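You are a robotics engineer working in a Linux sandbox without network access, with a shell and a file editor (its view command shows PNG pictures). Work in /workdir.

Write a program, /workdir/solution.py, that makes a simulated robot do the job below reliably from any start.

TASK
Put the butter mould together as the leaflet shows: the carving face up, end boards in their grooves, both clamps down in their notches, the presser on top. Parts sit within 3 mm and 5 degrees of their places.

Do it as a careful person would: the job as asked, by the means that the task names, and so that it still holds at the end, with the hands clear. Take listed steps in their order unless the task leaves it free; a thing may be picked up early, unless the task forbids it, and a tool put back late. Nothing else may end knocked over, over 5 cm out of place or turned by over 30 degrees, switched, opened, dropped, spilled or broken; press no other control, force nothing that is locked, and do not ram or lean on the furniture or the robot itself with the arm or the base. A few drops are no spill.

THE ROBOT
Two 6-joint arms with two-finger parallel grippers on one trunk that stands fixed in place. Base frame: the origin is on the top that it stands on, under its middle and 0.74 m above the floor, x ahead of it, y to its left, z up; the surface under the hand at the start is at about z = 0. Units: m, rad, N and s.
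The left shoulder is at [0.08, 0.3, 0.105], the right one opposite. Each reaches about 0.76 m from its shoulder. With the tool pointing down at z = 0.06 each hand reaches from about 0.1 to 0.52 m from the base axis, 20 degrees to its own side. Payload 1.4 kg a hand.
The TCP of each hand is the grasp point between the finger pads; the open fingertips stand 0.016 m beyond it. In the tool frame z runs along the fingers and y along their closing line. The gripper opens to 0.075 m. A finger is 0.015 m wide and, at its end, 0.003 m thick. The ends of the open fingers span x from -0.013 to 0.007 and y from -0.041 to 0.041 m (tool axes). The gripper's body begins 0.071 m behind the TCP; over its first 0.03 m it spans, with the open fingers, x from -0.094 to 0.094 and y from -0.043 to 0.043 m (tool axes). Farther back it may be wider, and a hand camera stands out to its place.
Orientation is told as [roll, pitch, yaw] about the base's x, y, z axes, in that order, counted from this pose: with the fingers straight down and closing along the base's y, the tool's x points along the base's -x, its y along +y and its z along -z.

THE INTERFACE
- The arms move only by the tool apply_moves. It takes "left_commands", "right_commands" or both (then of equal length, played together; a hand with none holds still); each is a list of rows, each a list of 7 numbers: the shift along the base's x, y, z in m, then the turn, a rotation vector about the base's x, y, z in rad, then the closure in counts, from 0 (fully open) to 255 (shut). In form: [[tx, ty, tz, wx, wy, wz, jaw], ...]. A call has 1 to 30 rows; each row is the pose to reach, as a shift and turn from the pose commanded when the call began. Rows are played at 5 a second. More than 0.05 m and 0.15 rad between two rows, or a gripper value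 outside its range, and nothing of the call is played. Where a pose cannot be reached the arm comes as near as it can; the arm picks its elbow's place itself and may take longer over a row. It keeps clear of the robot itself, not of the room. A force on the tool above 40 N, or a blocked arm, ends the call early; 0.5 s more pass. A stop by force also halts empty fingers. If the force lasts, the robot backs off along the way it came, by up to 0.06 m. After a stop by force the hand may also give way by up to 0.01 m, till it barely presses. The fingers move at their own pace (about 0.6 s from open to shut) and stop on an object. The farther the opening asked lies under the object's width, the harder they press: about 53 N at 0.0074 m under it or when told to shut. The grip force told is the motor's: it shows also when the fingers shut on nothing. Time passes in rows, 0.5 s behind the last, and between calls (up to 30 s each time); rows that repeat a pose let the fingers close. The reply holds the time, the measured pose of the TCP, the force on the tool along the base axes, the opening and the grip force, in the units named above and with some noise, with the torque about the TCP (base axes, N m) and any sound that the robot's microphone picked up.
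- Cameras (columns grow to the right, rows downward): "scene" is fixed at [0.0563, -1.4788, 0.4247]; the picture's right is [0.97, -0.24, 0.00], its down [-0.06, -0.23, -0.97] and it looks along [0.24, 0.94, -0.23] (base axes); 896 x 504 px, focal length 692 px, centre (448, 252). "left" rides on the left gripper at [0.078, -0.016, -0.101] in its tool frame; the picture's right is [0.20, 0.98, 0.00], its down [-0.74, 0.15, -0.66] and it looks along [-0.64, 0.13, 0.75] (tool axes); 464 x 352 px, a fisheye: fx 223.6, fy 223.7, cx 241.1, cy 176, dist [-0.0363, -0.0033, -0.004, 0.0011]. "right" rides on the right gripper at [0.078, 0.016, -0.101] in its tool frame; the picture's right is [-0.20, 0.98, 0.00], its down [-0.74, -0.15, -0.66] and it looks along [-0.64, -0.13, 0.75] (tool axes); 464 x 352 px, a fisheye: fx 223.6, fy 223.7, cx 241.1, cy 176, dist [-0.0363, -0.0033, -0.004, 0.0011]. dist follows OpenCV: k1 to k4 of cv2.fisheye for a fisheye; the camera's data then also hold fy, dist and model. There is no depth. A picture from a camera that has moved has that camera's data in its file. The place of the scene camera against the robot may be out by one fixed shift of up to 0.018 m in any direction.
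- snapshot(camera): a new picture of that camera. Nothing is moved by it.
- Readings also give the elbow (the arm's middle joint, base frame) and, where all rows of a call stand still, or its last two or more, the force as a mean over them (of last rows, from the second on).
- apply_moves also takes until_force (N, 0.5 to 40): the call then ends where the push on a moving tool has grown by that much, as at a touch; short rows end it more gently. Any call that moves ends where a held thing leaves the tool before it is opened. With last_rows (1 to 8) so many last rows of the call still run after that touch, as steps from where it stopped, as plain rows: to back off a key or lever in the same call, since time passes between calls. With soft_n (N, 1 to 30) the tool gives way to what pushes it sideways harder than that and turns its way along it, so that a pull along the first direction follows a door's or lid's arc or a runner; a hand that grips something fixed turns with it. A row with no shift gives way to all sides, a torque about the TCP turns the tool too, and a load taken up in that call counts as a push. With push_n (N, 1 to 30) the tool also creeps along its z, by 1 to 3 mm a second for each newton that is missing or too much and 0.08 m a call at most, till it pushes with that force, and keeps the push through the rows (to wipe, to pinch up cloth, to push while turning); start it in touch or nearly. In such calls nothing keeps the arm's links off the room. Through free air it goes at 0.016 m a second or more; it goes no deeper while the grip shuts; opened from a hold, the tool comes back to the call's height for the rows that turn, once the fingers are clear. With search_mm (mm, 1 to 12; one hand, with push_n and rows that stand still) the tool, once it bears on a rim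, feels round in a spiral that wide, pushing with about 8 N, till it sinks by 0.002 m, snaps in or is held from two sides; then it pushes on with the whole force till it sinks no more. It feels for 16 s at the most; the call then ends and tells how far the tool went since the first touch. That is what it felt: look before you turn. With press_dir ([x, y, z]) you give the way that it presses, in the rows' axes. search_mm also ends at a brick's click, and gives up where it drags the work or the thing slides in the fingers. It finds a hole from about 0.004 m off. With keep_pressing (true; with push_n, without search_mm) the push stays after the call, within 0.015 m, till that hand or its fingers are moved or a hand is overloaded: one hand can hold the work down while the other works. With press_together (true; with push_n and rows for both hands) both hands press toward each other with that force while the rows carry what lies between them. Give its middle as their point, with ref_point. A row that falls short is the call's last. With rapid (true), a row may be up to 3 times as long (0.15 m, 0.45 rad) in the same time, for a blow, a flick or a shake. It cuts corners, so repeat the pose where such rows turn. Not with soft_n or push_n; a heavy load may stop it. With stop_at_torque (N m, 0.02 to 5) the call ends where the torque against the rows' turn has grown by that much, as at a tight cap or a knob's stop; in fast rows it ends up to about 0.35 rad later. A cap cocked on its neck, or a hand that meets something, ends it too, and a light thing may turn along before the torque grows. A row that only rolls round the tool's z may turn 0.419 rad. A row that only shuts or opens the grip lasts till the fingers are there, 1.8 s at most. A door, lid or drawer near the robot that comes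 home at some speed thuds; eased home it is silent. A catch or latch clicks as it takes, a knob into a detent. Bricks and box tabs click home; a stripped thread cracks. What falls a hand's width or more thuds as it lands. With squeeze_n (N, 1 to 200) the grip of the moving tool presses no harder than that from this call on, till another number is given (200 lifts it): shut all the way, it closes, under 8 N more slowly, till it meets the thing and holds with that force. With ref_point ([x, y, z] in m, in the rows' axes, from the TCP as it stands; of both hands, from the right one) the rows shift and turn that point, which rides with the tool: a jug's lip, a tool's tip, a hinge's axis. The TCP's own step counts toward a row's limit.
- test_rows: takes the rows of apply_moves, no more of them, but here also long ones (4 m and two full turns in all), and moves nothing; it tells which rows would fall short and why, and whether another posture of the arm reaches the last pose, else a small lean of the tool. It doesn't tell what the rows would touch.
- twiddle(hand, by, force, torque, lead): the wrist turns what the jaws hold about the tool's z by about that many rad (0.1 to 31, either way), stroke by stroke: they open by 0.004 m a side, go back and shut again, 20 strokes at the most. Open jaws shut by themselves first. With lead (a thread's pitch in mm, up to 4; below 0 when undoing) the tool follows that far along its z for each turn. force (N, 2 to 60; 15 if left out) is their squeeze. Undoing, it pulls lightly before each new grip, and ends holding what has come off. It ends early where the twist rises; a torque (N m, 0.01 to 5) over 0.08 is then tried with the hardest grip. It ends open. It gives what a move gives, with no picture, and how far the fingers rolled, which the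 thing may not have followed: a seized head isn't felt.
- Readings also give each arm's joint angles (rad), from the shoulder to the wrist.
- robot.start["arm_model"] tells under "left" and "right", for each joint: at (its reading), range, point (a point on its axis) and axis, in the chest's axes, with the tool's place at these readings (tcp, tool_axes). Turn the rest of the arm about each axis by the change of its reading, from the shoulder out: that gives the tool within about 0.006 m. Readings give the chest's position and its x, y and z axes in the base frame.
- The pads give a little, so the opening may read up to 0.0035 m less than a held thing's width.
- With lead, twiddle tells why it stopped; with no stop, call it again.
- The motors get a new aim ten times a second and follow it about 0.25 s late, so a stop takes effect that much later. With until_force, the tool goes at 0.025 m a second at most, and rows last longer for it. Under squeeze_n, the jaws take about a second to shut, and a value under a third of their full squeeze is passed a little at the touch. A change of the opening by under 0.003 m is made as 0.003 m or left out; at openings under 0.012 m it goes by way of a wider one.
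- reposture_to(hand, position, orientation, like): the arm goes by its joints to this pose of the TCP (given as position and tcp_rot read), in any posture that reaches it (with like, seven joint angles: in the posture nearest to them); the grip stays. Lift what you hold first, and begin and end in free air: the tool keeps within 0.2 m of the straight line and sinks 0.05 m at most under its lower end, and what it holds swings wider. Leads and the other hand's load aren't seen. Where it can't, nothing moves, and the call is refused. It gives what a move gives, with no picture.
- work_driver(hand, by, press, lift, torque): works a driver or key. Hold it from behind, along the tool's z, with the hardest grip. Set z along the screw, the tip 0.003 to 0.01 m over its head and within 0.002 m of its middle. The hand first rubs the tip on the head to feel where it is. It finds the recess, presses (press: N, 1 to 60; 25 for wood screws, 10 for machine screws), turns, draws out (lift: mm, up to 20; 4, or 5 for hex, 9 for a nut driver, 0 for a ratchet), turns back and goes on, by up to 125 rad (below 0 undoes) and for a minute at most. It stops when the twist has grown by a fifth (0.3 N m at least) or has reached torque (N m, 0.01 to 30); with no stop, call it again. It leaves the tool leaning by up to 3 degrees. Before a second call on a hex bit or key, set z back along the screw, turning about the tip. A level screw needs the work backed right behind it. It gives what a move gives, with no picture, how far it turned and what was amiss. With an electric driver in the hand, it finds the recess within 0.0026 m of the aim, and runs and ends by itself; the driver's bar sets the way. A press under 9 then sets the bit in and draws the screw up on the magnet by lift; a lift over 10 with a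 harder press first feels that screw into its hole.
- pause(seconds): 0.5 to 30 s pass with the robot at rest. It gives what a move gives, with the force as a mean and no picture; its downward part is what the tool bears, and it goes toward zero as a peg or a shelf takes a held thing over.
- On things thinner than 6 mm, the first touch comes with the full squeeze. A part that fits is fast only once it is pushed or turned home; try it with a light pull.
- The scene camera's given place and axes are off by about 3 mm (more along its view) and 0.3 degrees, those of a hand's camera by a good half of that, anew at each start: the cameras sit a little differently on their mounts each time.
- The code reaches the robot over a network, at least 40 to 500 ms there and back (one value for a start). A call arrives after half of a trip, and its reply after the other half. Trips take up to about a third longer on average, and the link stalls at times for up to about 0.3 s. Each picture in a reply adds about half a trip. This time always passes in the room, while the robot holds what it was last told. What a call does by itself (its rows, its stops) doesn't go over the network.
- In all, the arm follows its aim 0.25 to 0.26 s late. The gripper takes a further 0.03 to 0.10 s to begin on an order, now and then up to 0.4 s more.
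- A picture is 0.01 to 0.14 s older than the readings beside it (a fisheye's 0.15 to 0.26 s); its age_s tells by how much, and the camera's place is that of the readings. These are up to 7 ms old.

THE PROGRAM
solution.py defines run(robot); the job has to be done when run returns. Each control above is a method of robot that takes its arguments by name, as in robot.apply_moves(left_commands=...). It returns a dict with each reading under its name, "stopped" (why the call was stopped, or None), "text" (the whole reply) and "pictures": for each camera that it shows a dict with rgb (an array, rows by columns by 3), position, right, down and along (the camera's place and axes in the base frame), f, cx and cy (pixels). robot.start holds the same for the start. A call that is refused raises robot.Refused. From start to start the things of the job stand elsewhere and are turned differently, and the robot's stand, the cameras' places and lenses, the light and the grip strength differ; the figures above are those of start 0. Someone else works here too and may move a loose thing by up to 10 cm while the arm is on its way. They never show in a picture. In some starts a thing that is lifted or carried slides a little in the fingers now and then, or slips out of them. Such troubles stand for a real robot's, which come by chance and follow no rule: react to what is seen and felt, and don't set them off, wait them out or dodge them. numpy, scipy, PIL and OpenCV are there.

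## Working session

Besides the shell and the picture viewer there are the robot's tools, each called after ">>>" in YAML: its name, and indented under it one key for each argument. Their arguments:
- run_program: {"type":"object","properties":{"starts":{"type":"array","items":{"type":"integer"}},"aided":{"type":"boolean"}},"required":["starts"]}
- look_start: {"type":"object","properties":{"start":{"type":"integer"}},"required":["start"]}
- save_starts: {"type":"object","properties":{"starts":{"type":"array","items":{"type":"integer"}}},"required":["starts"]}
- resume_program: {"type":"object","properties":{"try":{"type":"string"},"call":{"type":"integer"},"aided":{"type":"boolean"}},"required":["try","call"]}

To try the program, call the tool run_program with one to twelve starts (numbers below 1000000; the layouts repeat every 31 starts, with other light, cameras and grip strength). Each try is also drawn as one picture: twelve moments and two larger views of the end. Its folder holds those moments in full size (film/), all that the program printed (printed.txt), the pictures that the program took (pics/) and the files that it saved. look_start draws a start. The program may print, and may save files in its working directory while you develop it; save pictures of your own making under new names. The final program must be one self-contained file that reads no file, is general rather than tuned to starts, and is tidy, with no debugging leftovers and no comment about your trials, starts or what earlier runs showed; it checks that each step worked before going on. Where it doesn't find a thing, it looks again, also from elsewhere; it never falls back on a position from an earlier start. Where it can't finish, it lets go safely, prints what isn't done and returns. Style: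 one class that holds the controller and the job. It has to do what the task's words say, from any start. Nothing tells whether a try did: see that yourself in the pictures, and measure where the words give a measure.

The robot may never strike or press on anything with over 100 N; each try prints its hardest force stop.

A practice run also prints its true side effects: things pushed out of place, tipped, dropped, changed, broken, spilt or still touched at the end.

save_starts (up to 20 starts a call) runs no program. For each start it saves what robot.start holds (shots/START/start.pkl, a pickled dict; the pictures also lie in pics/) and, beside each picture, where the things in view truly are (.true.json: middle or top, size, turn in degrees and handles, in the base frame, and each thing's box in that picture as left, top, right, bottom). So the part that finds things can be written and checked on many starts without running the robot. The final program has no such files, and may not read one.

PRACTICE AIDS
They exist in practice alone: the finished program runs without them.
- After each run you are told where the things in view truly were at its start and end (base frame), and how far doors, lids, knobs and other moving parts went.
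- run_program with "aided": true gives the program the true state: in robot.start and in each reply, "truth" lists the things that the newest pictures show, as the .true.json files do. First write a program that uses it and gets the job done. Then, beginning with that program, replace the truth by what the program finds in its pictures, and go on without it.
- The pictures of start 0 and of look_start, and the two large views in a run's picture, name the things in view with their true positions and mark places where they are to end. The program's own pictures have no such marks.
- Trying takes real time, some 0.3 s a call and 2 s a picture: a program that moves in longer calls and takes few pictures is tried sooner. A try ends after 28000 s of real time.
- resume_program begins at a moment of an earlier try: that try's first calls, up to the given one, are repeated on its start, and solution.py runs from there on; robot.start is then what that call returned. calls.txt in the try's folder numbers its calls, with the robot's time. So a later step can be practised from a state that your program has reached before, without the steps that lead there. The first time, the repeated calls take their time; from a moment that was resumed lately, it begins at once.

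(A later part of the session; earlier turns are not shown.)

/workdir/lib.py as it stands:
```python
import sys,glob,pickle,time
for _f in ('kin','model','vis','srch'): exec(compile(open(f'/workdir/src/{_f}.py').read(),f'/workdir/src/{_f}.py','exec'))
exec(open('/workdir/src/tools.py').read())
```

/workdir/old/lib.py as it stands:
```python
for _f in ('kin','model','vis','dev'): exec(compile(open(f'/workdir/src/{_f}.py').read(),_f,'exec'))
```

```bash
cd /workdir && cat src/ctl.py
```

```text
def hand_balls(hand, width):
    """Balls (x, y, z, radius) that cover a gripper, in its tool frame."""
    t = np.linspace(0, 1, 8)[:, None]
    ribs = (((6, 0, 16), (6, 0, -65)), ((6, 3, 16), (6, 27, -65)), ((-9, 1.5, 16), (-55, 3, -42)))
    finger = np.concatenate([np.array(a) * (1 - t) + np.array(b) * t for a, b in ribs]) + (0, width * 500, 0)
    fingers = np.pad(np.concatenate([finger, finger * (1, -1, 1)]), ((0, 0), (0, 1)))
    body = [(x, y, -92, 26) for x in (-68, -20) for y in (-22, 22)]
    body += [(30, 0, -100, 25), (72, -16 * SIGN[hand], -108, 30), (-44, 0, -130, 48), (-44, 0, -180, 48)]
    return np.concatenate([fingers, body]) / 1000


def box_gaps(points, T, boxes):
    """Distances from points to the nearest of some boxes in the frame T; below zero inside one."""
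    out = np.abs(apply(inv(T), points)[..., None, :] - boxes.mean(-1)) - (boxes[..., 1] - boxes[..., 0]) / 2
    return (norm(np.maximum(out, 0)) + np.minimum(out.max(-1), 0)).min(-1)


def between(A, B, count):
    """Poses on the straight way from A (left out) to B."""
    t = np.arange(1, count + 1)[:, None] / count
    T = pose(turn=t * untwist(B @ inv(A))[3:]) @ A
    T[:, :3, 3] = A[:3, 3] * (1 - t) + B[:3, 3] * t
    return T


def apart(A, B, points):
    """How far the farthest of some points moves from pose A to pose B."""
    return norm(apply(A, points) - apply(B, points)).max(-1)


class ButterMould:
    """The controller of both arms and the job itself. A step that goes wrong raises RuntimeError."""

    def __init__(self, robot):
        self.robot = robot
        self.rng = np.random.default_rng(0)
        self.things = []
        self.arms = {}
        for hand in SIGN:
            q, lens = read_joints(robot.start, hand), robot.start["pictures"][hand]
            self.arms[hand] = SimpleNamespace(
                q=q, goal=q, aim=forward(hand, q)[-1], bias=np.zeros(6), jaw=0, width=robot.start[hand + "_width"], held=None, lens=lens,
                mount=inv(forward(hand, q)[-1]) @ camera_pose(lens), errors=np.zeros(len(ARM_ERRORS)), fix=np.eye(4))
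        self.sightings = []
        self.stations = np.zeros((0, 3))
        self.doubt = np.diag(np.tile(ARM_ERRORS, 2) ** 2)

    # ---- the arms' true geometry

    def tool(self, hand, q=None):
        """The true pose of the tool for joint readings (the latest ones if none are given)."""
        arm = self.arms[hand]
        q = arm.q if q is None else q
        return arm.fix @ footing(hand, arm.errors) @ forward(hand, q + skew(q, arm.errors))[-1]

    def solve(self, hand, T):
        """The joint readings at which the tool is truly at T."""
        arm = self.arms[hand]
        q = true = joints(hand, inv(arm.fix @ footing(hand, arm.errors)) @ T)
        for _ in range(3):
            q = true - skew(q, arm.errors)
        return q

    def mount(self, hand):
        """The camera's true pose in the tool frame."""
        return self.arms[hand].mount @ twist(self.arms[hand].errors[16:])

    def misfits(self, hand, sightings, errors, stations):
        """Twists from the camera poses that were seen to those that arm errors and landmark stations predict."""
        q, seen, at = (np.array([getattr(s, key) for s in sightings]) for key in ("q", "camera", "station"))
        errors, stations = errors[..., None, :], stations[..., at, :]
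        camera = footing(hand, errors) @ forward(hand, q + skew(q, errors))[-1] @ self.arms[hand].mount @ twist(errors[..., 16:])
        return untwist(inv(pose(stations * (1, 1, 0), stations * (0, 0, 1)) @ seen) @ camera)

    def slopes(self, hand, sightings):
        """The misfits of one arm's sightings, and their derivatives by all arm errors and stations."""
        errors, n, step = self.arms[hand].errors, len(ARM_ERRORS), 1e-5
        by_arm = self.misfits(hand, sightings, errors + step * np.eye(n + 1, n, -1), self.stations)
        by_station = self.misfits(hand, sightings, errors, self.stations + step * np.eye(3)[:, None])
        J = np.zeros((len(sightings), 6, 2 * n + self.stations.size))
        first = n * list(SIGN).index(hand)
        J[:, :, first:first + n] = np.moveaxis(by_arm[1:] - by_arm[0], 0, -1) / step
        for i, s in enumerate(sightings):
            J[i, :, 2 * n + 3 * s.station:][:, :3] = (by_station[:, i] - by_arm[0, i]).T / step
        return by_arm[0], J

    def calibrate(self):
        """Fits the errors of both arms and the stations of the landmarks to all sightings."""
        n, before = len(ARM_ERRORS), self.stations.copy()
        for _ in range(3):
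            H = np.diag(np.r_[np.tile(ARM_ERRORS, 2) ** -2.0, np.ones(self.stations.size)])
            g = H @ np.concatenate([arm.errors for arm in self.arms.values()] + [np.zeros(self.stations.size)])
            for hand in SIGN:
                own = [s for s in self.sightings if s.hand == hand]
                if own:
                    misfit, J = self.slopes(hand, own)
                    weight = np.array([s.weight for s in own])
                    misfit, J = (weight @ misfit[..., None])[..., 0], weight @ J
                    trust = np.array([1.0 if s is self.sightings[-1] and _ == 0 else 1 / np.sqrt(1 + (m @ m) / 16) for s, m in zip(own, misfit)])
                    misfit, J = (misfit * trust[:, None]).ravel(), (J * trust[:, None, None]).reshape(-1, len(g))
                    H, g = H + J.T @ J, g + J.T @ misfit
            self.doubt = inv(H)
            step = -self.doubt @ g
            for k, arm in enumerate(self.arms.values()):
                arm.errors = arm.errors + step[k * n:(k + 1) * n]
            self.stations = self.stations + step[2 * n:].reshape(-1, 3)
        moves = {}
        for mark in self.things:
            if mark.station is not None:
                (x0, y0, yaw0), (x, y, yaw) = before[mark.station], self.stations[mark.station]
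                moves[id(mark)] = flat(x, y, 0, yaw) @ inv(flat(x0, y0, 0, yaw0))
        for thing in self.things:
            thing.T = moves.get(id(thing.home or thing), np.eye(4)) @ thing.T

    # ---- moving

    def note(self, reply):
        for hand, arm in self.arms.items():
            arm.q, arm.width = read_joints(reply, hand), reply[hand + "_width"]

    def take_over(self, hand):
        """Commands an arm to where it stands, so that its commanded pose is known."""
        aim = self.arms[hand].aim
        angles = Rotation.from_matrix((aim @ TOOL_DOWN)[:3, :3]).as_euler("xyz")
        self.note(self.robot.reposture_to(hand=hand, position=aim[:3, 3].tolist(), orientation=angles.tolist()))

    def play(self, hand, way, opening=None):
        """Sends the arm through joint readings, adding rows where a step would be too long."""
        arm = self.arms[hand]
        if opening is not None:
            arm.jaw = float(np.clip(255 * (1 - opening / FULL_OPEN), 0, 255))
        poses = []
        for q0, q1 in zip([joints(hand, arm.aim), *(np.array(way[:-1]).reshape(-1, 6) + arm.bias)], np.array(way) + arm.bias):
            fine = forward(hand, np.linspace(q0, q1, 9))[-1]
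            pace = max(norm(np.diff(fine[:, :3, 3], axis=0)).max() / 0.035, norm(untwist(inv(fine[:-1]) @ fine[1:])[:, 3:]).max() / 0.125)
            poses += list(forward(hand, np.linspace(q0, q1, int(8 * pace) + 2)[1:])[-1])
        poses = np.array(poses)
        arm.goal = way[-1]
        while len(poses):
            turns = untwist(poses[:30] @ inv(arm.aim))[:, 3:]
            count = int(np.argmax(np.r_[norm(turns) > 1.7, True]))
            rows = np.c_[poses[:count, :3, 3] - arm.aim[:3, 3], turns[:count], [arm.jaw] * count]
            reply = self.robot.apply_moves(**{hand + "_commands": rows.tolist()})
            self.note(reply)
            arm.aim, poses = poses[count - 1], poses[count:]
            if reply["stopped"]:
                arm.aim, arm.goal = forward(hand, arm.q)[-1], arm.q
                raise RuntimeError(f"the {hand} arm was stopped: {reply['stopped']}")

    def line(self, hand, T, step=0.01):
        """Joint readings on the straight way from the tool's goal to T."""
        A = self.tool(hand, self.arms[hand].goal)
        return list(self.solve(hand, between(A, T, int(apart(A, T, 0.06 * np.eye(3)) / step) + 1)))

    @staticmethod
    def shake(q, count=10, first=2.2, last=0.6):
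        """A fading tremble about joint readings, which frees the joints from their friction."""
        return list(q + (np.linspace(first, last, count) * (-1) ** np.arange(count))[:, None] * FRICTION)

    def settle(self, hand, T, within=0.001, rounds=4):
        """Brings the tool to T in free air; returns how far it stays off."""
        arm = self.arms[hand]
        way, q = self.line(hand, T), self.solve(hand, T)
        for _ in range(rounds):
            self.play(hand, way + self.shake(q) + [q, q])
            off = apart(self.tool(hand), T, self.working_points(hand))
            arm.bias = np.clip(arm.bias + 0.5 * (q - arm.q), -0.03, 0.03)
            if off < within:
                break
            way = []
        return off

    def working_points(self, hand):
        """The points of the tool frame that have to be placed well: the underside of a held part, or the fingertips."""
        held = self.arms[hand].held
        if held is None:
            return np.array([(0, y, FINGERTIP) for y in (-0.02, 0.02)])
        return apply(self.in_hand(hand), SHAPES[held.kind]["corners"][::2])

    def in_hand(self, hand):
        """The pose of the held part in the tool frame."""
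        return self.mount(hand) @ self.arms[hand].held.T

    # ---- keeping clear

    def balls(self, hand, q, whole=True):
        """Centres and radii of balls that cover a hand, what it holds and, if whole, its forearm."""
        arm = self.arms[hand]
        balls = hand_balls(hand, arm.width)
        if arm.held is not None:
            balls = np.r_[balls, np.pad(apply(self.in_hand(hand), SHAPES[arm.held.kind]["skin"]), ((0, 0), (0, 1)))]
        frames = [arm.fix @ footing(hand, arm.errors) @ F for F in forward(hand, q + skew(q, arm.errors))]
        centres, radii = apply(frames[-1], balls[:, :3]), balls[:, 3]
        if whole:
            t = np.linspace(0, 1, 5)[:, None]
            links = [frames[k][..., None, :3, 3] * t + frames[k + 1][..., None, :3, 3] * (1 - t) for k in (1, 2)]
            centres, radii = np.concatenate([centres] + links, -2), np.r_[radii, [0.048] * 10]
        return centres, radii

    def standing(self):
        """The things that no hand holds."""
        return [t for t in self.things if all(t is not arm.held for arm in self.arms.values())]

    def obstacles(self, without=()):
        """Frames and boxes of all that stands on the table."""
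        found = [(np.eye(4), FIXTURES)]
        found += [(t.T, SHAPES[t.kind]["boxes"]) for t in self.standing() if all(t is not w for w in without)]
        return found + [(t.T, BESIDE_TRAY) for t in self.things if t.kind == "tray"]

    def gaps(self, hand, q):
        """The clearance of an arm at each of some joint readings."""
        centres, radii = self.balls(hand, q)
        own = slice(0, -10)
        gap = np.full(len(q), 0.05)
        for T, boxes in self.obstacles():
            bounds = np.stack([boxes[..., 0].min(0), boxes[..., 1].max(0)], -1)[None]
            near = box_gaps(centres[:, own], T, bounds) - radii[own] < 0.05
            close = np.full(near.shape, 0.05)
            close[near] = box_gaps(centres[:, own][near], T, boxes) - np.broadcast_to(radii[own], near.shape)[near]
            gap = np.minimum(gap, close.min(1))
        others, sizes = self.balls(OTHER[hand], self.arms[OTHER[hand]].q)
        big = radii > 0
        mine = slice(None) if norm(centres[:, 0, None] - others).min() < 0.25 else big
        return np.minimum(gap, (norm(centres[:, mine, None] - others[::-2]) - radii[mine, None] - sizes[::-2]).min((1, 2)) - 0.01)

    def travel(self, hand, goal):
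        """Moves an arm to joint readings by a way that is clear, over two waypoints if need be."""
        start, room = self.arms[hand].goal, 0.02 if self.arms[hand].held is None else 0.03
        reach = np.array([0.35, 0.35, 0.3, 0.25, 0.2, 0.12])
        ends = self.gaps(hand, np.array([start, goal]))
        known = {}

        def clear(i, j):
            if (i, j) not in known:
                q = np.linspace(nodes[i], nodes[j], int(norm((nodes[i] - nodes[j]) * reach) / 0.012) + 2)
                asked = np.minimum(room, (ends[:, None] - 0.002 + 0.15 * norm((q - nodes[:2, None]) * reach)).min(0))
                known[i, j] = (self.gaps(hand, q) >= asked).all()
            return known[i, j]

        nodes = np.array([start, goal])
        if clear(0, 1):
            return self.play(hand, [goal, goal])
        for spread in (0.15, 0.3, 0.5):
            t = self.rng.uniform(-0.3, 1.3, (600, 1)).clip(0, 1)
            q = start * (1 - t) + goal * t + spread * self.rng.normal(size=(600, 6)) * (0.4, 1, 1, 1, 0.4, 0.2)
            q = q[margin(q) > 0.05]
            q = q[self.gaps(hand, q) > room + 0.005][:100]
            nodes, known = np.r_[nodes[:2], q], {}
            length = norm((nodes[:, None] - nodes) * reach)
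            total = length[0, 2:, None] + length[2:, 2:] + length[2:, 1]
            for i, j in np.transpose(np.unravel_index(np.argsort(total, None), total.shape)) + 2:
                if len(known) < 400 and clear(0, i) and clear(j, 1) and clear(i, j):
                    return self.play(hand, [nodes[i], nodes[j], goal, goal])
        raise RuntimeError(f"no clear way for the {hand} arm")

    def park(self, hand):
        """Draws a hand back, high and to its own side."""
        rest = np.array([0.6 * SIGN[hand], -0.5, 1.9, 1.1, np.pi / 2, 0.0])
        if np.abs(self.arms[hand].goal - rest).max() > 0.01:
            self.travel(hand, rest)

    # ---- seeing

    def add(self, kind, T, home=None, slack=LOOSE):
        thing = SimpleNamespace(kind=kind, T=T, home=home, slack=slack, station=None, touched=True, seated=False)
        self.things.append(thing)
        return thing

    def snap(self, hand):
        """A picture of a hand's camera, with what is needed to measure in it."""
        arm = self.arms[hand]
        pic = self.robot.snapshot(camera=hand)["pictures"][hand]
        return dict(hand=hand, q=arm.q, pic=pic, image=pic["rgb"].astype(np.float32), mask=view_mask(pic, self.mount(hand), arm.width))

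    def aim_view(self, view, mark=None):
        """Sets the first guess of a view's camera pose and its spread, against a landmark if one is given."""
        hand, arm = view["hand"], self.arms[view["hand"]]
        arm.fix = np.eye(4)
        C = self.tool(hand, view["q"]) @ self.mount(hand)
        spread = np.diag(np.r_[[0.001] * 3, [0.004] * 3] ** 2)
        known = mark is not None and mark.station is not None
        if len(self.stations):
            x, y, yaw = self.stations[mark.station if known else 0]
            sighting = SimpleNamespace(q=view["q"], camera=inv(flat(x, y, 0, yaw)) @ C, station=mark.station if known else 0)
            J = self.slopes(hand, [sighting])[1][0]
            J[:, 2 * len(ARM_ERRORS):] *= known
            spread += J @ self.doubt @ J.T
        else:
            spread += np.diag(np.r_[[0.015] * 3, [0.05] * 3] ** 2)
        if mark is not None and mark.touched:
            moved = freedom(*mark.slack, inv(C) @ mark.T)
            spread += moved @ moved.T
        view["C"], view["free"] = C, np.linalg.cholesky(spread)

    def measure(self, view, focus):
        """Fits a thing, its landmark and that one's parts, and a held part; keeps the result if the thing matches."""
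        hand, arm = view["hand"], self.arms[view["hand"]]
        mark = focus if focus.kind in LANDMARKS else focus.home
        self.aim_view(view, mark)
        things = self.standing() + [arm.held] * (arm.held is not None)
        bodies = []
        for t in things:
            fitted = t is focus or t is arm.held or (mark is not None and (t is mark or t.home is mark))
            bodies.append(dict(kind=t.kind, T=t.T, held=t is arm.held, hides=not fitted))
            if fitted and t is not mark:
                bodies[-1]["free"] = freedom(*t.slack)
        result = fit(view, bodies)
        if arm.held is not None and result is not None:
            pads = inv(self.in_hand(hand))
            bodies[-1]["free"] = freedom(*SLID, pose(pads[:3, 3]))
            slid = fit(view, bodies, 200, 6)
            if slid and slid["score"] > result["score"] + 1 and apart(slid["T"][-1], arm.held.T, SHAPES[arm.held.kind]["corners"]) > 0.002:
                self.trace(f"slid {untwist(inv(arm.held.T) @ slid['T'][-1]) * np.r_[[1000] * 3, [57.3] * 3]} {slid['score'] - result['score']:.1f}")
                result = slid
        self.saw(view, things, result)
        if result is None:
            return False
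        good = {id(t): (result["cover"][i] > 6 and result["match"][i] > 0.55) for i, t in enumerate(things)}
        for t, match, cover in zip(things, result["match"], result["cover"]):
            t.match, t.cover = match, cover
        if not good[id(focus)]:
            return False
        for t, T in zip(things, result["T"]):
            if good[id(t)]:
                t.T = T
        C = result["C"]
        if mark is not None and good[id(mark)]:
            if mark.touched or norm(result["u"][:6]) > 5:
                mark.station, mark.touched = len(self.stations), False
                self.stations = np.r_[self.stations, [(*mark.T[:2, 3], yaw_of(mark.T))]]
            floor = freedom([0.0003] * 3, [0.1] * 3, inv(self.mount(hand)))
            spread = 4 * view["free"] @ result["cov"][:6, :6] @ view["free"].T + floor @ floor.T
            seen = inv(mark.T) @ C
            self.sightings.append(SimpleNamespace(hand=hand, q=view["q"], camera=seen, station=mark.station, weight=inv(np.linalg.cholesky(spread))))
            self.calibrate()
            C = mark.T @ seen
        arm.fix = C @ inv(self.tool(hand, view["q"]) @ self.mount(hand))
        return True

    def saw(self, view, things, result):
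        pass

    def viewpoint(self, hand, points, unlike=()):
        """Joint readings, high over the table, from which the camera sees some points best."""
        arm = self.arms[hand]
        q = self.rng.uniform((-1.4, -0.8, 0.9, 0.3, 0.6, -1.9), (1.4, 0.9, 2.6, 1.35, 2.54, 1.9), (60000, 6))
        T = self.tool(hand, q)
        C = T @ self.mount(hand)
        fit_for = (T[:, 2, 3] > 0.2) & (np.abs(T[:, 0, 3] - 0.25) < 0.12) & (C[:, 2, 2] < -0.2)
        q, C = q[fit_for], C[fit_for]
        mask = view_mask(arm.lens, self.mount(hand), arm.width)
        local = apply(inv(C), points)
        uv = np.round(project(arm.lens, local)).astype(int).clip(0, np.array(mask.shape[::-1]) - 1)
        grain = norm(local) ** 2 / C[:, 2, 3, None] / arm.lens["f"]
        score = (mask[uv[..., 1], uv[..., 0]] * np.minimum(1, 0.0015 / grain)).mean(1) - 0.02 * np.abs(q - arm.q).max(1)
        for earlier in unlike:
            score -= 0.3 * np.exp(-(norm(C[:, :3, 3] - earlier[:3, 3]) / 0.1) ** 2)
        best = np.argsort(-score)[:100]
        return q[best[np.argmax(self.gaps(hand, q[best]) > 0.03)]]
```

```bash
cd /workdir && cat src/job.py src/dev.py src/exp5.py src/tools.py t5.py fake.py
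```

```text
    # ---- choosing grips

    def kind(self, kind):
        return [t for t in self.things if t.kind == kind]

    @staticmethod
    def top_grips(kind):
        """Tool poses in a part's frame that hold it from above across its thickness, and what speaks against each."""
        part = PARTS[kind]
        yaws = np.radians(np.arange(0, 360, 30) if kind == "presser" else (0, 180))
        shifts = dict(plate=(0, -0.015, 0.015, -0.03, 0.03), side=(0, -0.025, 0.025), clamp=(0, -0.015, 0.015)).get(kind, (0,))
        yaw, tilt, shift = np.array(list(product(yaws, np.radians(np.arange(-30, 41, 5)), shifts))).T
        zero = np.zeros(len(yaw))
        grips = pose(np.c_[shift, zero, zero + part.top - part.depth], np.c_[zero, zero, yaw]) @ pose(turn=np.c_[zero, -tilt, zero])
        grips = grips @ TOOL_DOWN @ pose((0, 0, -FINGERTIP))
        body = hand_balls("left", part.width)[-8:]
        free = (box_gaps(apply(grips, body[:, :3]), np.eye(4), SHAPES[kind]["boxes"]) - body[:, 3]).min(1) > 0.005
        return grips[free], (0.15 * np.abs(tilt) + 2.5 * np.abs(shift))[free]

    def reach(self, hand, T, rise):
        """The joint margin of an arm at tool poses and some way above them."""
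        return np.minimum(margin(self.solve(hand, T)), margin(self.solve(hand, raised(T, rise))))

    def room(self, hand, T, opening, without=()):
        """The clearance of an empty gripper at tool poses and on its way down to them."""
        balls = hand_balls(hand, opening)
        centres = apply(T, balls[:, :3])
        return np.min([(box_gaps(centres + (0, 0, up), frame, boxes) - balls[:, 3]).min(-1)
                       for frame, boxes in self.obstacles(without) for up in (0, 0.012)], 0)

    def choose(self, thing, seat):
        """The best way to bring a thing to a seat in the base's frame: its worth, the hand, the grip and the seat."""
        part, base = PARTS[thing.kind], self.kind("base")[0]
        grips, cost = self.top_grips(thing.kind)
        ways = []
        for hand in SIGN:
            take = np.minimum(self.reach(hand, thing.T @ grips, part.depth + 0.015), 0.25)
            tight = np.minimum(self.room(hand, thing.T @ grips, part.width + 0.008, [thing]) - 0.002, 0)
            for S in [seat] + [seat @ HALF_TURN] * (thing.kind != "side"):
                worth = np.minimum(take, self.reach(hand, base.T @ S @ grips, part.entry + 0.015)) - cost + 40 * tight
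                ways.append(SimpleNamespace(worth=worth.max(), hand=hand, grip=grips[worth.argmax()], seat=S, thing=thing))
        return max(ways, key=lambda way: way.worth)

    def best_spots(self):
        """Poses for the base, clear of other things, ranked by how well each part can be brought there."""
        base = self.kind("base")[0]
        x, y, yaw = np.array(list(product(np.arange(0.19, 0.32, 0.02), np.arange(-0.12, 0.2, 0.02), np.radians(np.arange(-90, 90, 15))))).T
        spots = pose(np.c_[x, y, 0 * x], np.c_[0 * x, 0 * x, yaw])
        spots = spots[self.base_room(spots) > 0.02]
        worths = []
        for kind, seats in STEPS:
            part, (grips, cost) = PARTS[kind], self.top_grips(kind)
            grips, cost = grips[cost < 0.1][::2], cost[cost < 0.1][::2]
            things = [t for t in self.kind(kind) if not t.seated]
            take = {hand: [np.minimum(self.reach(hand, t.T @ grips, part.depth + 0.015), 0.25) for t in things] for hand in SIGN}
            table = np.full((len(things), len(seats), len(spots)), -1.0)
            for (j, seat), hand in product(enumerate(seats), SIGN):
                if not things or np.max(take[hand]) < 0:
                    continue
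                for S in [seat] + [seat @ HALF_TURN] * (kind != "side"):
                    put = self.reach(hand, (spots @ S)[:, None] @ grips, part.entry + 0.015)
                    for i in range(len(things)):
                        table[i, j] = np.maximum(table[i, j], (np.minimum(take[hand][i], put) - cost).max(1))
            if len(things) == 2:
                worths += list(np.where(table[0, 0] + table[1, 1] > table[0, 1] + table[1, 0], table[[0, 1], [0, 1]], table[[0, 1], [1, 0]]))
            elif things:
                worths.append(table[0].max(0))
        worth = np.log(np.maximum(worths, -0.05) + 0.08).sum(0)
        return spots[np.argsort(-worth)]

    def base_room(self, T):
        """The clearance of the base, seen from above, if it lay at these poses."""
        base = self.kind("base")[0]
        rim = SHAPES["base"]["skin"]
        rim = apply(T, rim[rim[:, 2] < 0.003] + (0, 0, 0.004))
        near = [(frame, boxes) for frame, boxes in self.obstacles([base])[1:]] + [(np.eye(4), FIXTURES[1:])]
        return np.min([box_gaps(rim, frame, boxes).min(-1) for frame, boxes in near], 0)

    # ---- taking hold

    def look(self, hand, thing):
        if not self.measure(self.snap(hand), thing):
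            raise RuntimeError(f"the {thing.kind} is not where it was")

    def take(self, hand, thing, grip, opening):
        """Grips a thing where it is seen just before."""
        arm, part = self.arms[hand], PARTS[thing.kind]
        self.play(hand, [arm.goal], opening)
        self.travel(hand, self.solve(hand, raised(thing.T @ grip, part.depth + 0.015)))
        for _ in range(3):
            self.look(hand, thing)
            above = raised(thing.T @ grip, part.depth + 0.015)
            if apart(self.tool(hand), above, self.working_points(hand)) < 0.012:
                break
            self.travel(hand, self.solve(hand, above))
        T = thing.T @ grip
        q = self.solve(hand, T)
        way = self.line(hand, raised(T, part.depth + 0.004)) + self.shake(self.solve(hand, raised(T, part.depth + 0.004)), 6, 2, 1)
        down = self.solve(hand, between(raised(T, part.depth + 0.004), T, 6))
        self.play(hand, way + list(down + FRICTION * 1.2 * (-1) ** np.arange(6)[:, None]) + self.shake(q, 6, 1.6) + [q])
        self.trace("at grip", hand, T)
        if norm((self.tool(hand) - T)[:3, 3]) > 0.005:
            self.play(hand, self.line(hand, above))
            raise RuntimeError(f"the fingers met something on their way to the {thing.kind}")
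        self.play(hand, [q] * 4, 0)
        self.trace("gripped", hand, T)
        if abs(arm.width - part.width + 0.001) > 0.004:
            self.play(hand, [q] * 2, opening)
            self.play(hand, self.line(hand, above))
            raise RuntimeError(f"the fingers did not close on the {thing.kind}")
        held = inv(self.tool(hand)) @ thing.T
        held[1, 3] -= (held @ grip)[1, 3]
        if thing.home is not None:
            thing.home.touched = True
        thing.T, thing.home, thing.slack, thing.seated, arm.held = inv(self.mount(hand)) @ held, None, IN_HAND, False, thing

    def let_go(self, hand, home, slack):
        """Opens the hand and draws it up and away from the part."""
        arm = self.arms[hand]
        thing, part = arm.held, PARTS[arm.held.kind]
        thing.T, thing.home, thing.slack, thing.touched = self.tool(hand) @ self.in_hand(hand), home, slack, True
        arm.held, arm.bias, T = None, np.zeros(6), self.tool(hand)
        self.play(hand, [arm.q] * 3, part.leave)
        self.play(hand, self.line(hand, raised(T, part.depth + 0.018)) + [self.solve(hand, raised(T, part.depth + 0.018))])

    # ---- the steps

    def bring_base(self):
        """Slides the base, with the fingertips in its slots, to where both hands can work on it."""
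        base = self.kind("base")[0]
        grips, cost = self.top_grips("base")
        here = self.base_room(base.T)
        ways = []
        for rank, spot in enumerate(self.best_spots()[:40]):
            for goal, detour in product((spot, spot @ HALF_TURN), range(12)):
                if abs(untwist(inv(base.T) @ goal)[5]) > 2.2:
                    continue
                middle = between(base.T, goal, 2)[0]
                if detour:
                    middle = pose(self.rng.normal(size=3) * (0.03, 0.04, 0)) @ middle @ flat(0, 0, 0, self.rng.normal() * 0.4)
                path = np.r_[between(base.T, middle, 8), between(middle, goal, 8)]
                if self.base_room(path).min() > min(0.01, here - 0.001):
                    for hand in SIGN:
                        worth = np.minimum(margin(self.solve(hand, np.r_[base.T[None], path][:, None] @ grips)).min(0), 0.25) - cost
                        ways.append((worth.max() - 0.002 * rank, hand, grips[worth.argmax()], path))
                    break
            if ways and max(way[0] for way in ways) > 0.15:
                break
        if not ways:
            raise RuntimeError("there is no room to move the base")
        _, hand, grip, path = max(ways, key=lambda way: way[0])
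        self.trace(f"base to {untwist(path[-1])} with {hand} worth {_}")
        self.park(OTHER[hand])
        self.take(hand, base, grip, PARTS["base"].come)
        goal = self.solve(hand, path[-1] @ grip)
        self.play(hand, list(self.solve(hand, path @ grip)) + self.shake(goal, 6) + [goal])
        self.trace("slid", hand, path[-1] @ grip)
        self.let_go(hand, None, ((0.004, 0.004, 0), (0, 0, 2)))
        base.T = flat(*base.T[:2, 3], 0, yaw_of(base.T))
        self.look(hand, base)
        base.slack = FLAT

    def seat_pose(self, thing, seat):
        """Where a part is to go in the room; end boards and clamps go by where the sides truly stand."""
        base = self.kind("base")[0]
        if thing.kind in ("end", "clamp"):
            tops = []
            for side in self.kind("side"):
                S = inv(base.T) @ side.T
                tops.append(apply(S, [(seat[0, 3] * np.sign(S[0, 0]), 0, 0.068)])[0])
            across, middle = tops[0] - tops[1], np.mean(tops, 0)
            across = across * np.sign(across @ seat[:3, 0])
            seat = flat(middle[0], middle[1], seat[2, 3], np.arctan2(across[1], across[0]))
        return base.T @ seat

    def put(self, hand, seat):
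        """Lowers the held part into its seat."""
        arm, base = self.arms[hand], self.kind("base")[0]
        thing, part = arm.held, PARTS[arm.held.kind]

        def at(height, aside=0.0):
            return raised(self.seat_pose(thing, seat) @ pose((0, -aside, 0)), height) @ inv(self.in_hand(hand))

        def height():
            return (self.tool(hand) @ self.in_hand(hand) - self.seat_pose(thing, seat))[2, 3]

        def sink(start, end, rows, amplitude=1.4):
            q = self.solve(hand, between(at(start), at(end), rows))
            self.play(hand, list(q + FRICTION * amplitude * (-1) ** np.arange(rows)[:, None]) + self.shake(q[-1], 4, amplitude) + [q[-1]])
            self.trace(f"sunk to {end}", hand, at(0))

        aside = 0.005 * (thing.kind == "side")
        hover = self.solve(hand, np.array([at(part.entry + up + 3 * aside, aside) for up in (0.03, 0.025, 0.02, 0.015)]))
        self.travel(hand, hover[np.argmax(np.minimum(margin(hover), 0.06))])
        self.look(hand, base)
        if aside:
            self.play(hand, self.line(hand, at(part.entry + 0.008, aside), 0.005))
        for _ in range(6):
            off = self.settle(hand, at(part.entry + 0.004), 0.0008, 3)
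            self.look(hand, base)
            self.trace(f"hover {off * 1000:.1f}", hand, at(0))
            base.touched = True
            sink(part.entry + 0.004, max(part.entry - 0.007, -0.003), 14)
            if height() < part.entry - 0.003:
                break
            arm.bias *= 0.5
        else:
            raise RuntimeError(f"the {thing.kind} does not enter")
        for _ in range(4):
            sink(height(), -0.004, int(height() / 0.003) + 5)
            if height() < 0.0015:
                break
        else:
            raise RuntimeError(f"the {thing.kind} does not go home")
        self.let_go(hand, base, IN_SEAT)
        thing.T, thing.seated = self.seat_pose(thing, seat), True
        self.look(hand, thing)
        self.trace(f"seated {thing.kind} {untwist(inv(base.T @ seat) @ thing.T) * np.r_[[1000] * 3, [57.3] * 3]}")

    def assemble(self):
        for kind, seats in STEPS:
            seats = list(seats)
            while seats:
                things = [t for t in self.kind(kind) if not t.seated]
                table = [[self.choose(t, seat) for seat in seats] for t in things]
                n = len(seats)
                k = max(range(n), key=lambda k: min(table[i][(i + k) % n].worth for i in range(n)))
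                i = min(range(n), key=lambda i: norm(things[i].T[:2, 3] - (0.06, 0.3 * SIGN[table[i][(i + k) % n].hand])))
                way = table[i][(i + k) % n]
                self.trace(f"== {kind} {way.hand} worth {way.worth:.2f} grip {untwist(way.grip @ TOOL_DOWN)}")
                self.park(OTHER[way.hand])
                try:
                    self.take(way.hand, way.thing, way.grip, PARTS[kind].come)
                    self.play(way.hand, self.line(way.hand, raised(self.tool(way.hand, self.arms[way.hand].goal), 0.028), 0.007))
                    self.put(way.hand, way.seat)
                    seats.pop((i + k) % n)
                except RuntimeError as trouble:
                    self.recover(way.hand, way.thing, trouble)

    def trace(self, text, hand=None, T=None):
        pass


import pickle, json, time, traceback, os
np.set_printoptions(precision=2,suppress=True,linewidth=200)
KIND={'butter mould base':'base','grooved mould side':'side','mould end board':'end','mould clamp':'clamp','carved print plate':'plate','butter presser':'presser','mould side board':'rack','mould presser board':'tray'}
def truth_bodies(things):
    return [dict(kind=KIND[t['name']],T=flat(t['centre'][0],t['centre'][1],t['foot_top_z'][0],np.radians(t['yaw'])),tilt=t['tilt']) for t in things if t['name'] in KIND]
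def draw(view,res,k=2,crop=(0,260),text=''):
    im=cv2.resize(view['pic']['rgb'][...,::-1],None,fx=k,fy=k,interpolation=cv2.INTER_CUBIC)
    im=(255*(im/255.)**0.75).astype(np.uint8)
    cs,_=cv2.findContours(cv2.resize(view['mask'],None,fx=k,fy=k,interpolation=cv2.INTER_NEAREST),cv2.RETR_LIST,cv2.CHAIN_APPROX_NONE)
    cv2.drawContours(im,cs,-1,(255,128,128),1)
    if res:
        for uv,n in zip(res['edges']['uv'],res['near']):
            p=np.round(((uv[[1,3]]+.5)*k-.5)*16).astype(int)
            cv2.line(im,tuple(p[0]),tuple(p[1]),(0,255,0) if n>0.3 else (0,255,255) if n>0.12 else (0,0,255),1,cv2.LINE_AA,4)
    im=im[int(crop[0]*k):int(crop[1]*k)].copy()
    for j,t in enumerate(text.split('\n')): cv2.putText(im,t,(5,18+18*j),0,0.55,(255,255,255),1,cv2.LINE_AA)
    return im
def sheet(ims,name,cols=2):
    ims=list(ims)
    while len(ims)%cols: ims.append(ims[0]*0)
    cv2.imwrite(name,np.vstack([np.hstack(ims[r:r+cols]) for r in range(0,len(ims),cols)]))
def mm(T):
    t=untwist(T); return np.r_[t[:3]*1000,np.degrees(t[3:])]
LOG=[]
def log(*a):
    LOG.append(' '.join(str(x) for x in a))
class Counted:
    def __init__(s,robot): s.r=robot; s.n=0; s.start=robot.start; s.Refused=robot.Refused; s.last=robot.start; s.pics=0; s.t=0; s.truth=None
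    def __getattr__(s,name):
        def call(**kw):
            s.n+=1
            if name=='snapshot': s.pics+=1
            r=getattr(s.r,name)(**kw)
            if 'truth' in r and name=='snapshot': s.truth=r['truth']
            if 't' in r: s.t=r['t']; s.last=r
            if r.get('stopped'): log('   STOP',s.n,r['stopped'],[r[h+'_position'] for h in SIGN])
            odd=[k for k in r if 'reach' in k or 'sound' in k or 'short' in k or 'hear' in k]
            if odd: log('   ODD',s.n,[(k,r[k]) for k in odd])
            return r
        return call
class Dev(ButterMould):
    def __init__(s,robot):
        super().__init__(Counted(robot)); s.record=[]; s.nview=0; s.views=[]
    def snap(s,hand):
        v=super().snap(hand); s.nview+=1; v['n']=s.nview; v['call']=s.robot.n; v['width']=s.arms[hand].width; v['mount']=s.mount(hand); v['mount0']=s.arms[hand].mount; v['truth']=getattr(s.robot,'truth',None)
        s.views.append({k:x for k,x in v.items() if k!='image'})
        return v
    def saw(s,view,things,result):
        txt='' if result is None else ' '.join(f"{t.kind}:{m:.2f}/{c:.0f}" for t,m,c in zip(things,result['match'],result['cover']) if c>0)
        log(f"  look {len(s.record)} pic {view['n']} call {view['call']} {view['hand']}",txt,'' if result is None else f"u {norm(result['u'][:6]):.1f} d {mm(inv(view['C'])@result['C'])}")
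        s.record.append(dict(view={k:v for k,v in view.items() if k!='image'},things=[(t.kind,t.T.copy(),t.slack,t is s.arms[view['hand']].held) for t in things],
            res=None if result is None else dict(edges=dict(uv=result['edges']['uv']),near=result['near'],C=result['C'],T=result['T']),text=txt))
    def trace(s,text,hand=None,T=None):
        if hand is None: return log(text,'@',s.robot.n)
        a=s.arms[hand]; G=s.in_hand(hand) if a.held is not None else np.eye(4)
        r=s.robot.last
        log(' ',text,'@',s.robot.n,mm(inv(T@G)@s.tool(hand)@G),'w',a.width,'F',r.get(hand+'_force'),'bias',np.degrees(a.bias),'grip',r.get(hand+'_grip_force'))
    def from_truth(s):
        tr=s.robot.start['truth']; B=truth_bodies(tr['things'] if isinstance(tr,dict) else tr)
        M={b['kind']:s.add(b['kind'],b['T'],None,FLAT) for b in B if b['kind'] in LANDMARKS}
        for b in B:
            k=b['kind']
            if k in('side','end'): s.add(k,b['T'],M['rack'],IN_HOLDER)
            if k=='clamp': s.add(k,b['T'],M['tray'],IN_HOLDER)
            if k in('plate','presser'): s.add(k,b['T'],M['tray'],((.002,.002,.005),(8,8,1.5)) if b['tilt'] else LOOSE)
        return M
    def finish(s):
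        log('calls',s.robot.n,'pics',s.robot.pics,'t',s.robot.t,'cpu',round(time.process_time()))
        for h,a in s.arms.items(): log(h,'foot',mm(twist(a.errors[:6])),'off',np.degrees(a.errors[6:12]),'sag',a.errors[12:16]*1000,'mount',mm(twist(a.errors[16:])))
        open('log.txt','w').write('\n'.join(LOG)+'\n'); pickle.dump(s.record,open('record.pkl','wb')); pickle.dump(s.views[:4],open('survey.pkl','wb'))
def reload_view(r):
    v=dict(r['view']); v['image']=v['pic']['rgb'].astype(np.float32); v['mask']=view_mask(v['pic'],v['mount'],v['width']); return v
def disc(x,y,r=0.2):
    return np.array([(x+a,y+b,0) for a in np.linspace(-r,r,7) for b in np.linspace(-r,r,7) if np.hypot(a,b)<1.1*r])
class Aided(Dev):
    troubles=0
    def recover(s,hand,thing,trouble):
        log('TROUBLE',trouble); s.troubles+=1; arm=s.arms[hand]
        if s.troubles>3: raise trouble
        if arm.held is not None:
            if arm.width>0.004: raise trouble
            thing.T=s.tool(hand)@s.in_hand(hand); thing.T[2,3]=0; arm.held=None; arm.bias*=0
        s.play(hand,[arm.goal],0.075)
        s.travel(hand,s.viewpoint(hand,disc(*thing.T[:2,3],0.15)))
        v=s.snap(hand); s.saw(v,[],None); tr=s.robot.truth; tr=tr['things'] if isinstance(tr,dict) else tr
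        for t in tr:
            k=KIND.get(t['name'])
            if k is None: continue
            b=truth_bodies([t])[0]; mine=min(s.kind(k),key=lambda m:norm(m.T[:2,3]-b['T'][:2,3]))
            if mine is thing or norm(mine.T[:2,3]-b['T'][:2,3])>0.025:
                log('   truly',t)
                if t['tilt']>20: raise trouble
                move=b['T']@inv(mine.T)
                for c in s.things:
                    if c.home is mine: c.T=move@c.T
                mine.T=b['T']; mine.touched=True; mine.slack=FLAT if k in LANDMARKS else ((.006,.006,.005),(8,8,3)) if t['tilt'] else ((.006,.006,.001),(1,1,3))
                s.measure(v,mine)
def run(robot):
    s=Aided(robot)
    try:
        M=s.from_truth()
        for hand in SIGN: s.take_over(hand)
        for hand,spots in (('left',[(0.37,0.55),(0.33,0.22)]),('right',[(0.33,-0.44),(0.28,-0.13)])):
            for xy in spots:
                s.travel(hand,s.viewpoint(hand,disc(*xy)))
                v=s.snap(hand)
                for m in sorted(M.values(),key=lambda m:norm(m.T[:2,3]-xy)):
                    if norm(m.T[:2,3]-xy)<0.33: s.measure(v,m)
            if hand=='left': s.park(hand)
        try: s.bring_base()
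        except RuntimeError as e:
            s.recover('right' if M['base'].T[1,3]<0.05 else 'left',M['base'],e); s.bring_base()
        s.assemble()
        for h in SIGN: s.park(h)
    except Exception: log(traceback.format_exc()[-600:]); print(traceback.format_exc().split('\n')[-2])
    s.finish()


import pickle, json, time, traceback, os
np.set_printoptions(precision=2,suppress=True,linewidth=200)
KIND={'butter mould base':'base','grooved mould side':'side','mould end board':'end','mould clamp':'clamp','carved print plate':'plate','butter presser':'presser','mould side board':'rack','mould presser board':'tray'}
def truth_bodies(things):
    return [dict(kind=KIND[t['name']],T=flat(t['centre'][0],t['centre'][1],t['foot_top_z'][0],np.radians(t['yaw'])),tilt=t['tilt']) for t in things if t['name'] in KIND]
def draw(view,res,k=2,crop=(0,260),text=''):
    im=cv2.resize(view['pic']['rgb'][...,::-1],None,fx=k,fy=k,interpolation=cv2.INTER_CUBIC)
    im=(255*(im/255.)**0.75).astype(np.uint8)
    cs,_=cv2.findContours(cv2.resize(view['mask'],None,fx=k,fy=k,interpolation=cv2.INTER_NEAREST),cv2.RETR_LIST,cv2.CHAIN_APPROX_NONE)
    cv2.drawContours(im,cs,-1,(255,128,128),1)
    if res:
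        for uv,n in zip(res['edges']['uv'],res['near']):
            p=np.round(((uv[[1,3]]+.5)*k-.5)*16).astype(int)
            cv2.line(im,tuple(p[0]),tuple(p[1]),(0,255,0) if n>0.3 else (0,255,255) if n>0.12 else (0,0,255),1,cv2.LINE_AA,4)
    im=im[int(crop[0]*k):int(crop[1]*k)].copy()
    for j,t in enumerate(text.split('\n')): cv2.putText(im,t,(5,18+18*j),0,0.55,(255,255,255),1,cv2.LINE_AA)
    return im
def sheet(ims,name,cols=2):
    ims=list(ims)
    while len(ims)%cols: ims.append(ims[0]*0)
    cv2.imwrite(name,np.vstack([np.hstack(ims[r:r+cols]) for r in range(0,len(ims),cols)]))
def mm(T):
    t=untwist(T); return np.r_[t[:3]*1000,np.degrees(t[3:])]
def reload_view(r):
    v=dict(r['view']); v['image']=v['pic']['rgb'].astype(np.float32); v['mask']=view_mask(v['pic'],v['mount'],v['width']); return v
def outline(im,view,kind,T,k,col):
    S=SHAPES[kind]; P=inv(view['C'])@T
    for a,b in zip(project(view['pic'],apply(P,S.mid-S.half)),project(view['pic'],apply(P,S.mid+S.half))):
        cv2.line(im,tuple(np.round(((a+.5)*k-.5)*16).astype(int).tolist()),tuple(np.round(((b+.5)*k-.5)*16).astype(int).tolist()),col,1,cv2.LINE_AA,4)
exec(open('lib.py').read())
rng=np.random.default_rng(0); ims=[]
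for d in sorted(glob.glob('runs/010_*'))[:int(sys.argv[1])]:
    R=pickle.load(open(d+'/record.pkl','rb')); seen=set()
    for r in R:
        if r['view']['n']>4 or r['view']['n'] in seen or r['view']['n']==1: continue
        seen.add(r['view']['n'])
        v=reload_view(r); spot=[0,0,(0.33,0.22),(0.33,-0.44),(0.28,-0.13)][v['n']]
        t=time.time(); cl=clues(v,[]); t1=time.time()-t
        im=draw(v,None,1.5,(0,270))
        for kind,col in (('rack',(255,255,0)),('base',(0,255,0)),('presser',(0,0,255)),('plate',(255,0,255))):
            t=time.time(); F=search(v,cl,kind,spot,rng); t2=time.time()-t
            for T in F[:1]: outline(im,v,kind,T,1.5,col)
            print(d[-7:],v['n'],kind,len(F),[round(likeness(v,cl,SHAPES[kind],(inv(v['C'])@T@pose(SHAPES[kind].middle))[None],2)[0]) for T in F],'%.2f %.2f'%(t1,t2))
        ims.append(im)
        if len(seen)==3 and d[-1]=='1':
            a=np.dstack([cl['colour'][-1.0],cl['edges'][2].max(0)*1.5,cl['colour'][1.0]]).clip(0,1)*255
            cv2.imwrite('v/b.png',cv2.resize(a.astype(np.uint8),None,fx=2,fy=2))
sheet(ims,'v/a.png',3)
# offline smoke test: ideal arms, stale pictures
import sys,pickle,json
ns={}; exec(compile(open('/workdir/solution.py').read(),'/workdir/solution.py','exec'),ns); globals().update(ns)
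class R:
    Refused=type('Refused',(Exception,),{})
    def __init__(s,n):
        s.start=pickle.load(open(f'/workdir/shots/{n}/start.pkl','rb')); s.start['truth']=json.load(open(f'/workdir/shots/{n}/pics/000_scene.true.json'))['things']
        s.T={h:forward(h,read_joints(s.start,h))[-1] for h in SIGN}; s.w={h:.075 for h in SIGN}; s.t=0; s.obj={h:0 for h in SIGN}
    def reply(s):
        r=dict(stopped=None,text='',t=s.t)
        for h,T in s.T.items():
            q=joints(h,T);g=SIGN[h];j=(q-(0,0,0,0,np.pi/2*(1-g),0))*(-g,1,1,1,g,-g)
            r.update({h+'_position':T[:3,3],h+'_tcp_rot':Rotation.from_matrix((T@TOOL_DOWN)[:3,:3]).as_euler('xyz'),h+'_width':s.w[h],h+'_joint angles':np.insert(j,2,0),h+'_force':[0,0,0]})
        return r
    def reposture_to(s,hand,position,orientation):
        s.T[hand]=pose(position,Rotation.from_euler('xyz',orientation).as_rotvec())@TOOL_DOWN; return s.reply()
    def apply_moves(s,**kw):
        for h in SIGN:
            rows=kw.get(h+'_commands')
            if rows:
                rows=np.array(rows);d=np.diff(np.r_[np.zeros((1,7)),rows],axis=0)
                assert len(rows)<=30 and norm(d[:,:3]).max()<=.05 and norm(d[:,3:6]).max()<=.15,(d,)
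                p=s.T[h][:3,3]+rows[-1,:3];s.T[h]=pose(turn=rows[-1,3:6])@s.T[h];s.T[h][:3,3]=p;s.w[h]=max(s.obj[h],.075*(1-rows[-1,6]/255)) if rows[-1,6]==255 else .075*(1-rows[-1,6]/255);s.t+=len(rows)*.2+.5
        return s.reply()
    def snapshot(s,camera):
        p=dict(s.start['pictures'][camera]);p['rgb']=p['rgb']*0+100;return dict(pictures={camera:p},truth=s.start['truth'])
ns['ButterMould'].measure=lambda s,v,t: True
_take=ns['ButterMould'].take
def take(s,hand,thing,grip,*a,**k):
    s.robot.r.obj[hand]=PARTS[thing.kind].width-.0005; return _take(s,hand,thing,grip,*a,**k)
ns['ButterMould'].take=take
import os;os.makedirs('/tmp/fk',exist_ok=True);os.chdir('/tmp/fk')
ns['run'](R(int(sys.argv[1])));print(open('log.txt').read())
```

```bash
cd /workdir && python3 t5.py 2 2>&1 | tail -30; cat shots/3/pics/000_scene.true.json | head -c 2500; ls runs runs/010_start3 runs/010_start3/pics | head -60
```

```text
_start1 2 rack 4 [1604, 1548, 1469, 1438] 0.21 0.65
_start1 2 base 4 [338, 323, 315, 314] 0.21 0.57
_start1 2 presser 4 [261, 259, 242, 231] 0.21 0.66
_start1 2 plate 4 [282, 273, 271, 257] 0.21 0.62
_start1 3 rack 4 [1945, 1943, 1932, 1915] 0.17 0.58
_start1 3 base 4 [459, 447, 429, 421] 0.17 0.52
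_start1 3 presser 4 [632, 623, 593, 568] 0.17 0.59
_start1 3 plate 4 [473, 442, 438, 430] 0.17 0.66
_start1 4 rack 4 [482, 481, 479, 475] 0.17 0.68
_start1 4 base 4 [904, 889, 880, 853] 0.17 0.50
_start1 4 presser 4 [753, 737, 696, 697] 0.17 0.63
_start1 4 plate 4 [473, 461, 424, 431] 0.17 0.64
_start2 2 rack 4 [1733, 1689, 1669, 1666] 0.19 0.55
_start2 2 base 4 [123, 105, 100, 99] 0.19 0.49
_start2 2 presser 4 [187, 180, 171, 170] 0.19 0.56
_start2 2 plate 4 [294, 261, 252, 248] 0.19 0.60
_start2 3 rack 4 [1845, 1834, 1839, 1810] 0.18 0.61
_start2 3 base 4 [383, 369, 363, 376] 0.18 0.57
_start2 3 presser 4 [435, 424, 421, 418] 0.18 0.54
_start2 3 plate 4 [403, 398, 394, 386] 0.18 0.56
_start2 4 rack 4 [492, 458, 451, 447] 0.17 0.53
_start2 4 base 4 [1058, 1022, 1012, 993] 0.17 0.52
_start2 4 presser 4 [903, 888, 874, 856] 0.17 0.64
_start2 4 plate 4 [619, 578, 551, 535] 0.17 0.64
{"time_s": 0.0, "things": [{"name": "butter mould base", "centre": [0.304, -0.128, 0.014], "size": [0.22, 0.124, 0.028], "yaw": -131.0, "tilt": 0, "foot_top_z": [0.0, 0.028], "box": [477, 294, 593, 346]}, {"name": "grooved mould side", "centre": [0.254, 0.242, 0.042], "size": [0.18, 0.013, 0.068], "yaw": 95.0, "tilt": 0, "foot_top_z": [0.008, 0.076], "box": [318, 358, 428, 494]}, {"name": "mould end board", "centre": [0.399, 0.313, 0.037], "size": [0.065, 0.01, 0.058], "yaw": -85.0, "tilt": 0, "foot_top_z": [0.008, 0.066], "box": [209, 377, 264, 451]}, {"name": "mould clamp", "centre": [0.23, -0.419, 0.034], "size": [0.105, 0.012, 0.052], "yaw": -90.0, "tilt": 0, "foot_top_z": [0.008, 0.06], "box": [611, 244, 640, 287]}, {"name": "grooved mould side", "centre": [0.324, 0.248, 0.042], "size": [0.18, 0.013, 0.068], "yaw": 95.0, "tilt": 0, "foot_top_z": [0.008, 0.076], "box": [263, 344, 379, 473]},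 {"name": "mould end board", "centre": [0.409, 0.197, 0.037], "size": [0.065, 0.01, 0.058], "yaw": -85.0, "tilt": 0, "foot_top_z": [0.008, 0.066], "box": [284, 339, 327, 397]}, {"name": "mould clamp", "centre": [0.23, -0.551, 0.034], "size": [0.105, 0.012, 0.052], "yaw": -90.0, "tilt": 0, "foot_top_z": [0.008, 0.06], "box": [638, 228, 662, 266]}, {"name": "carved print plate", "centre": [0.306, -0.534, 0.016], "size": [0.109, 0.055, 0.016], "yaw": 110.0, "tilt": 0, "foot_top_z": [0.008, 0.024], "box": [594, 239, 624, 264]}, {"name": "butter presser", "centre": [0.394, -0.336, 0.036], "size": [0.132, 0.082, 0.06], "yaw": 7.0, "tilt": 12, "foot_top_z": [-0.003, 0.075], "box": [483, 243, 565, 285]}, {"name": "mould side board", "centre": [0.349, 0.25, 0.009], "size": [0.27, 0.28, 0.017], "yaw": -85.0, "tilt": 0, "foot_top_z": [0.0, 0.017], "box": [131, 362, 434, 504]}, {"name": "mould presser board", "centre": [0.33, -0.485, 0.008], "size": [0.27, 0.28, 0.015], "yaw": -90.0, "tilt": 0, "foot_top_z": [0.0, 0.015], "box": [530, 233, 668, 298]}, {"name": "butter mould leaflet", "centre": [0.577, -0.56, 0.133], "size": [0.42, 0.193, 0.265], "yaw": -90.0, "tilt": 0, "foot_top_z": [0.0, 0.265], "box": [432, 106, 577, 268]}]}runs:
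003_start0
004_start0
005_start28
006_start12
007_start1
008_start1
008_start2
008_start3
009_start1
009_start2
009_start3
009_start5
009_start6
009_start7
010_start1
010_start2
010_start3
010_start5
010_start6
010_start7
011_start3

runs/010_start3:
calls.txt
film
film.png
log.txt
pics
printed.txt
record.pkl
solution.py
survey.pkl

runs/010_start3/pics:
000_left.json
000_left.png
000_right.json
000_right.png
000_scene.json
000_scene.png
006_left.json
006_left.png
009_left.json
009_left.png
016_right.json
016_right.png
020_right.json
020_right.png
024_right.json
024_right.png
032_right.json
032_right.png
036_right.json
036_right.png
043_right.json
043_right.png
048_right.json
048_right.png
055_right.json
```

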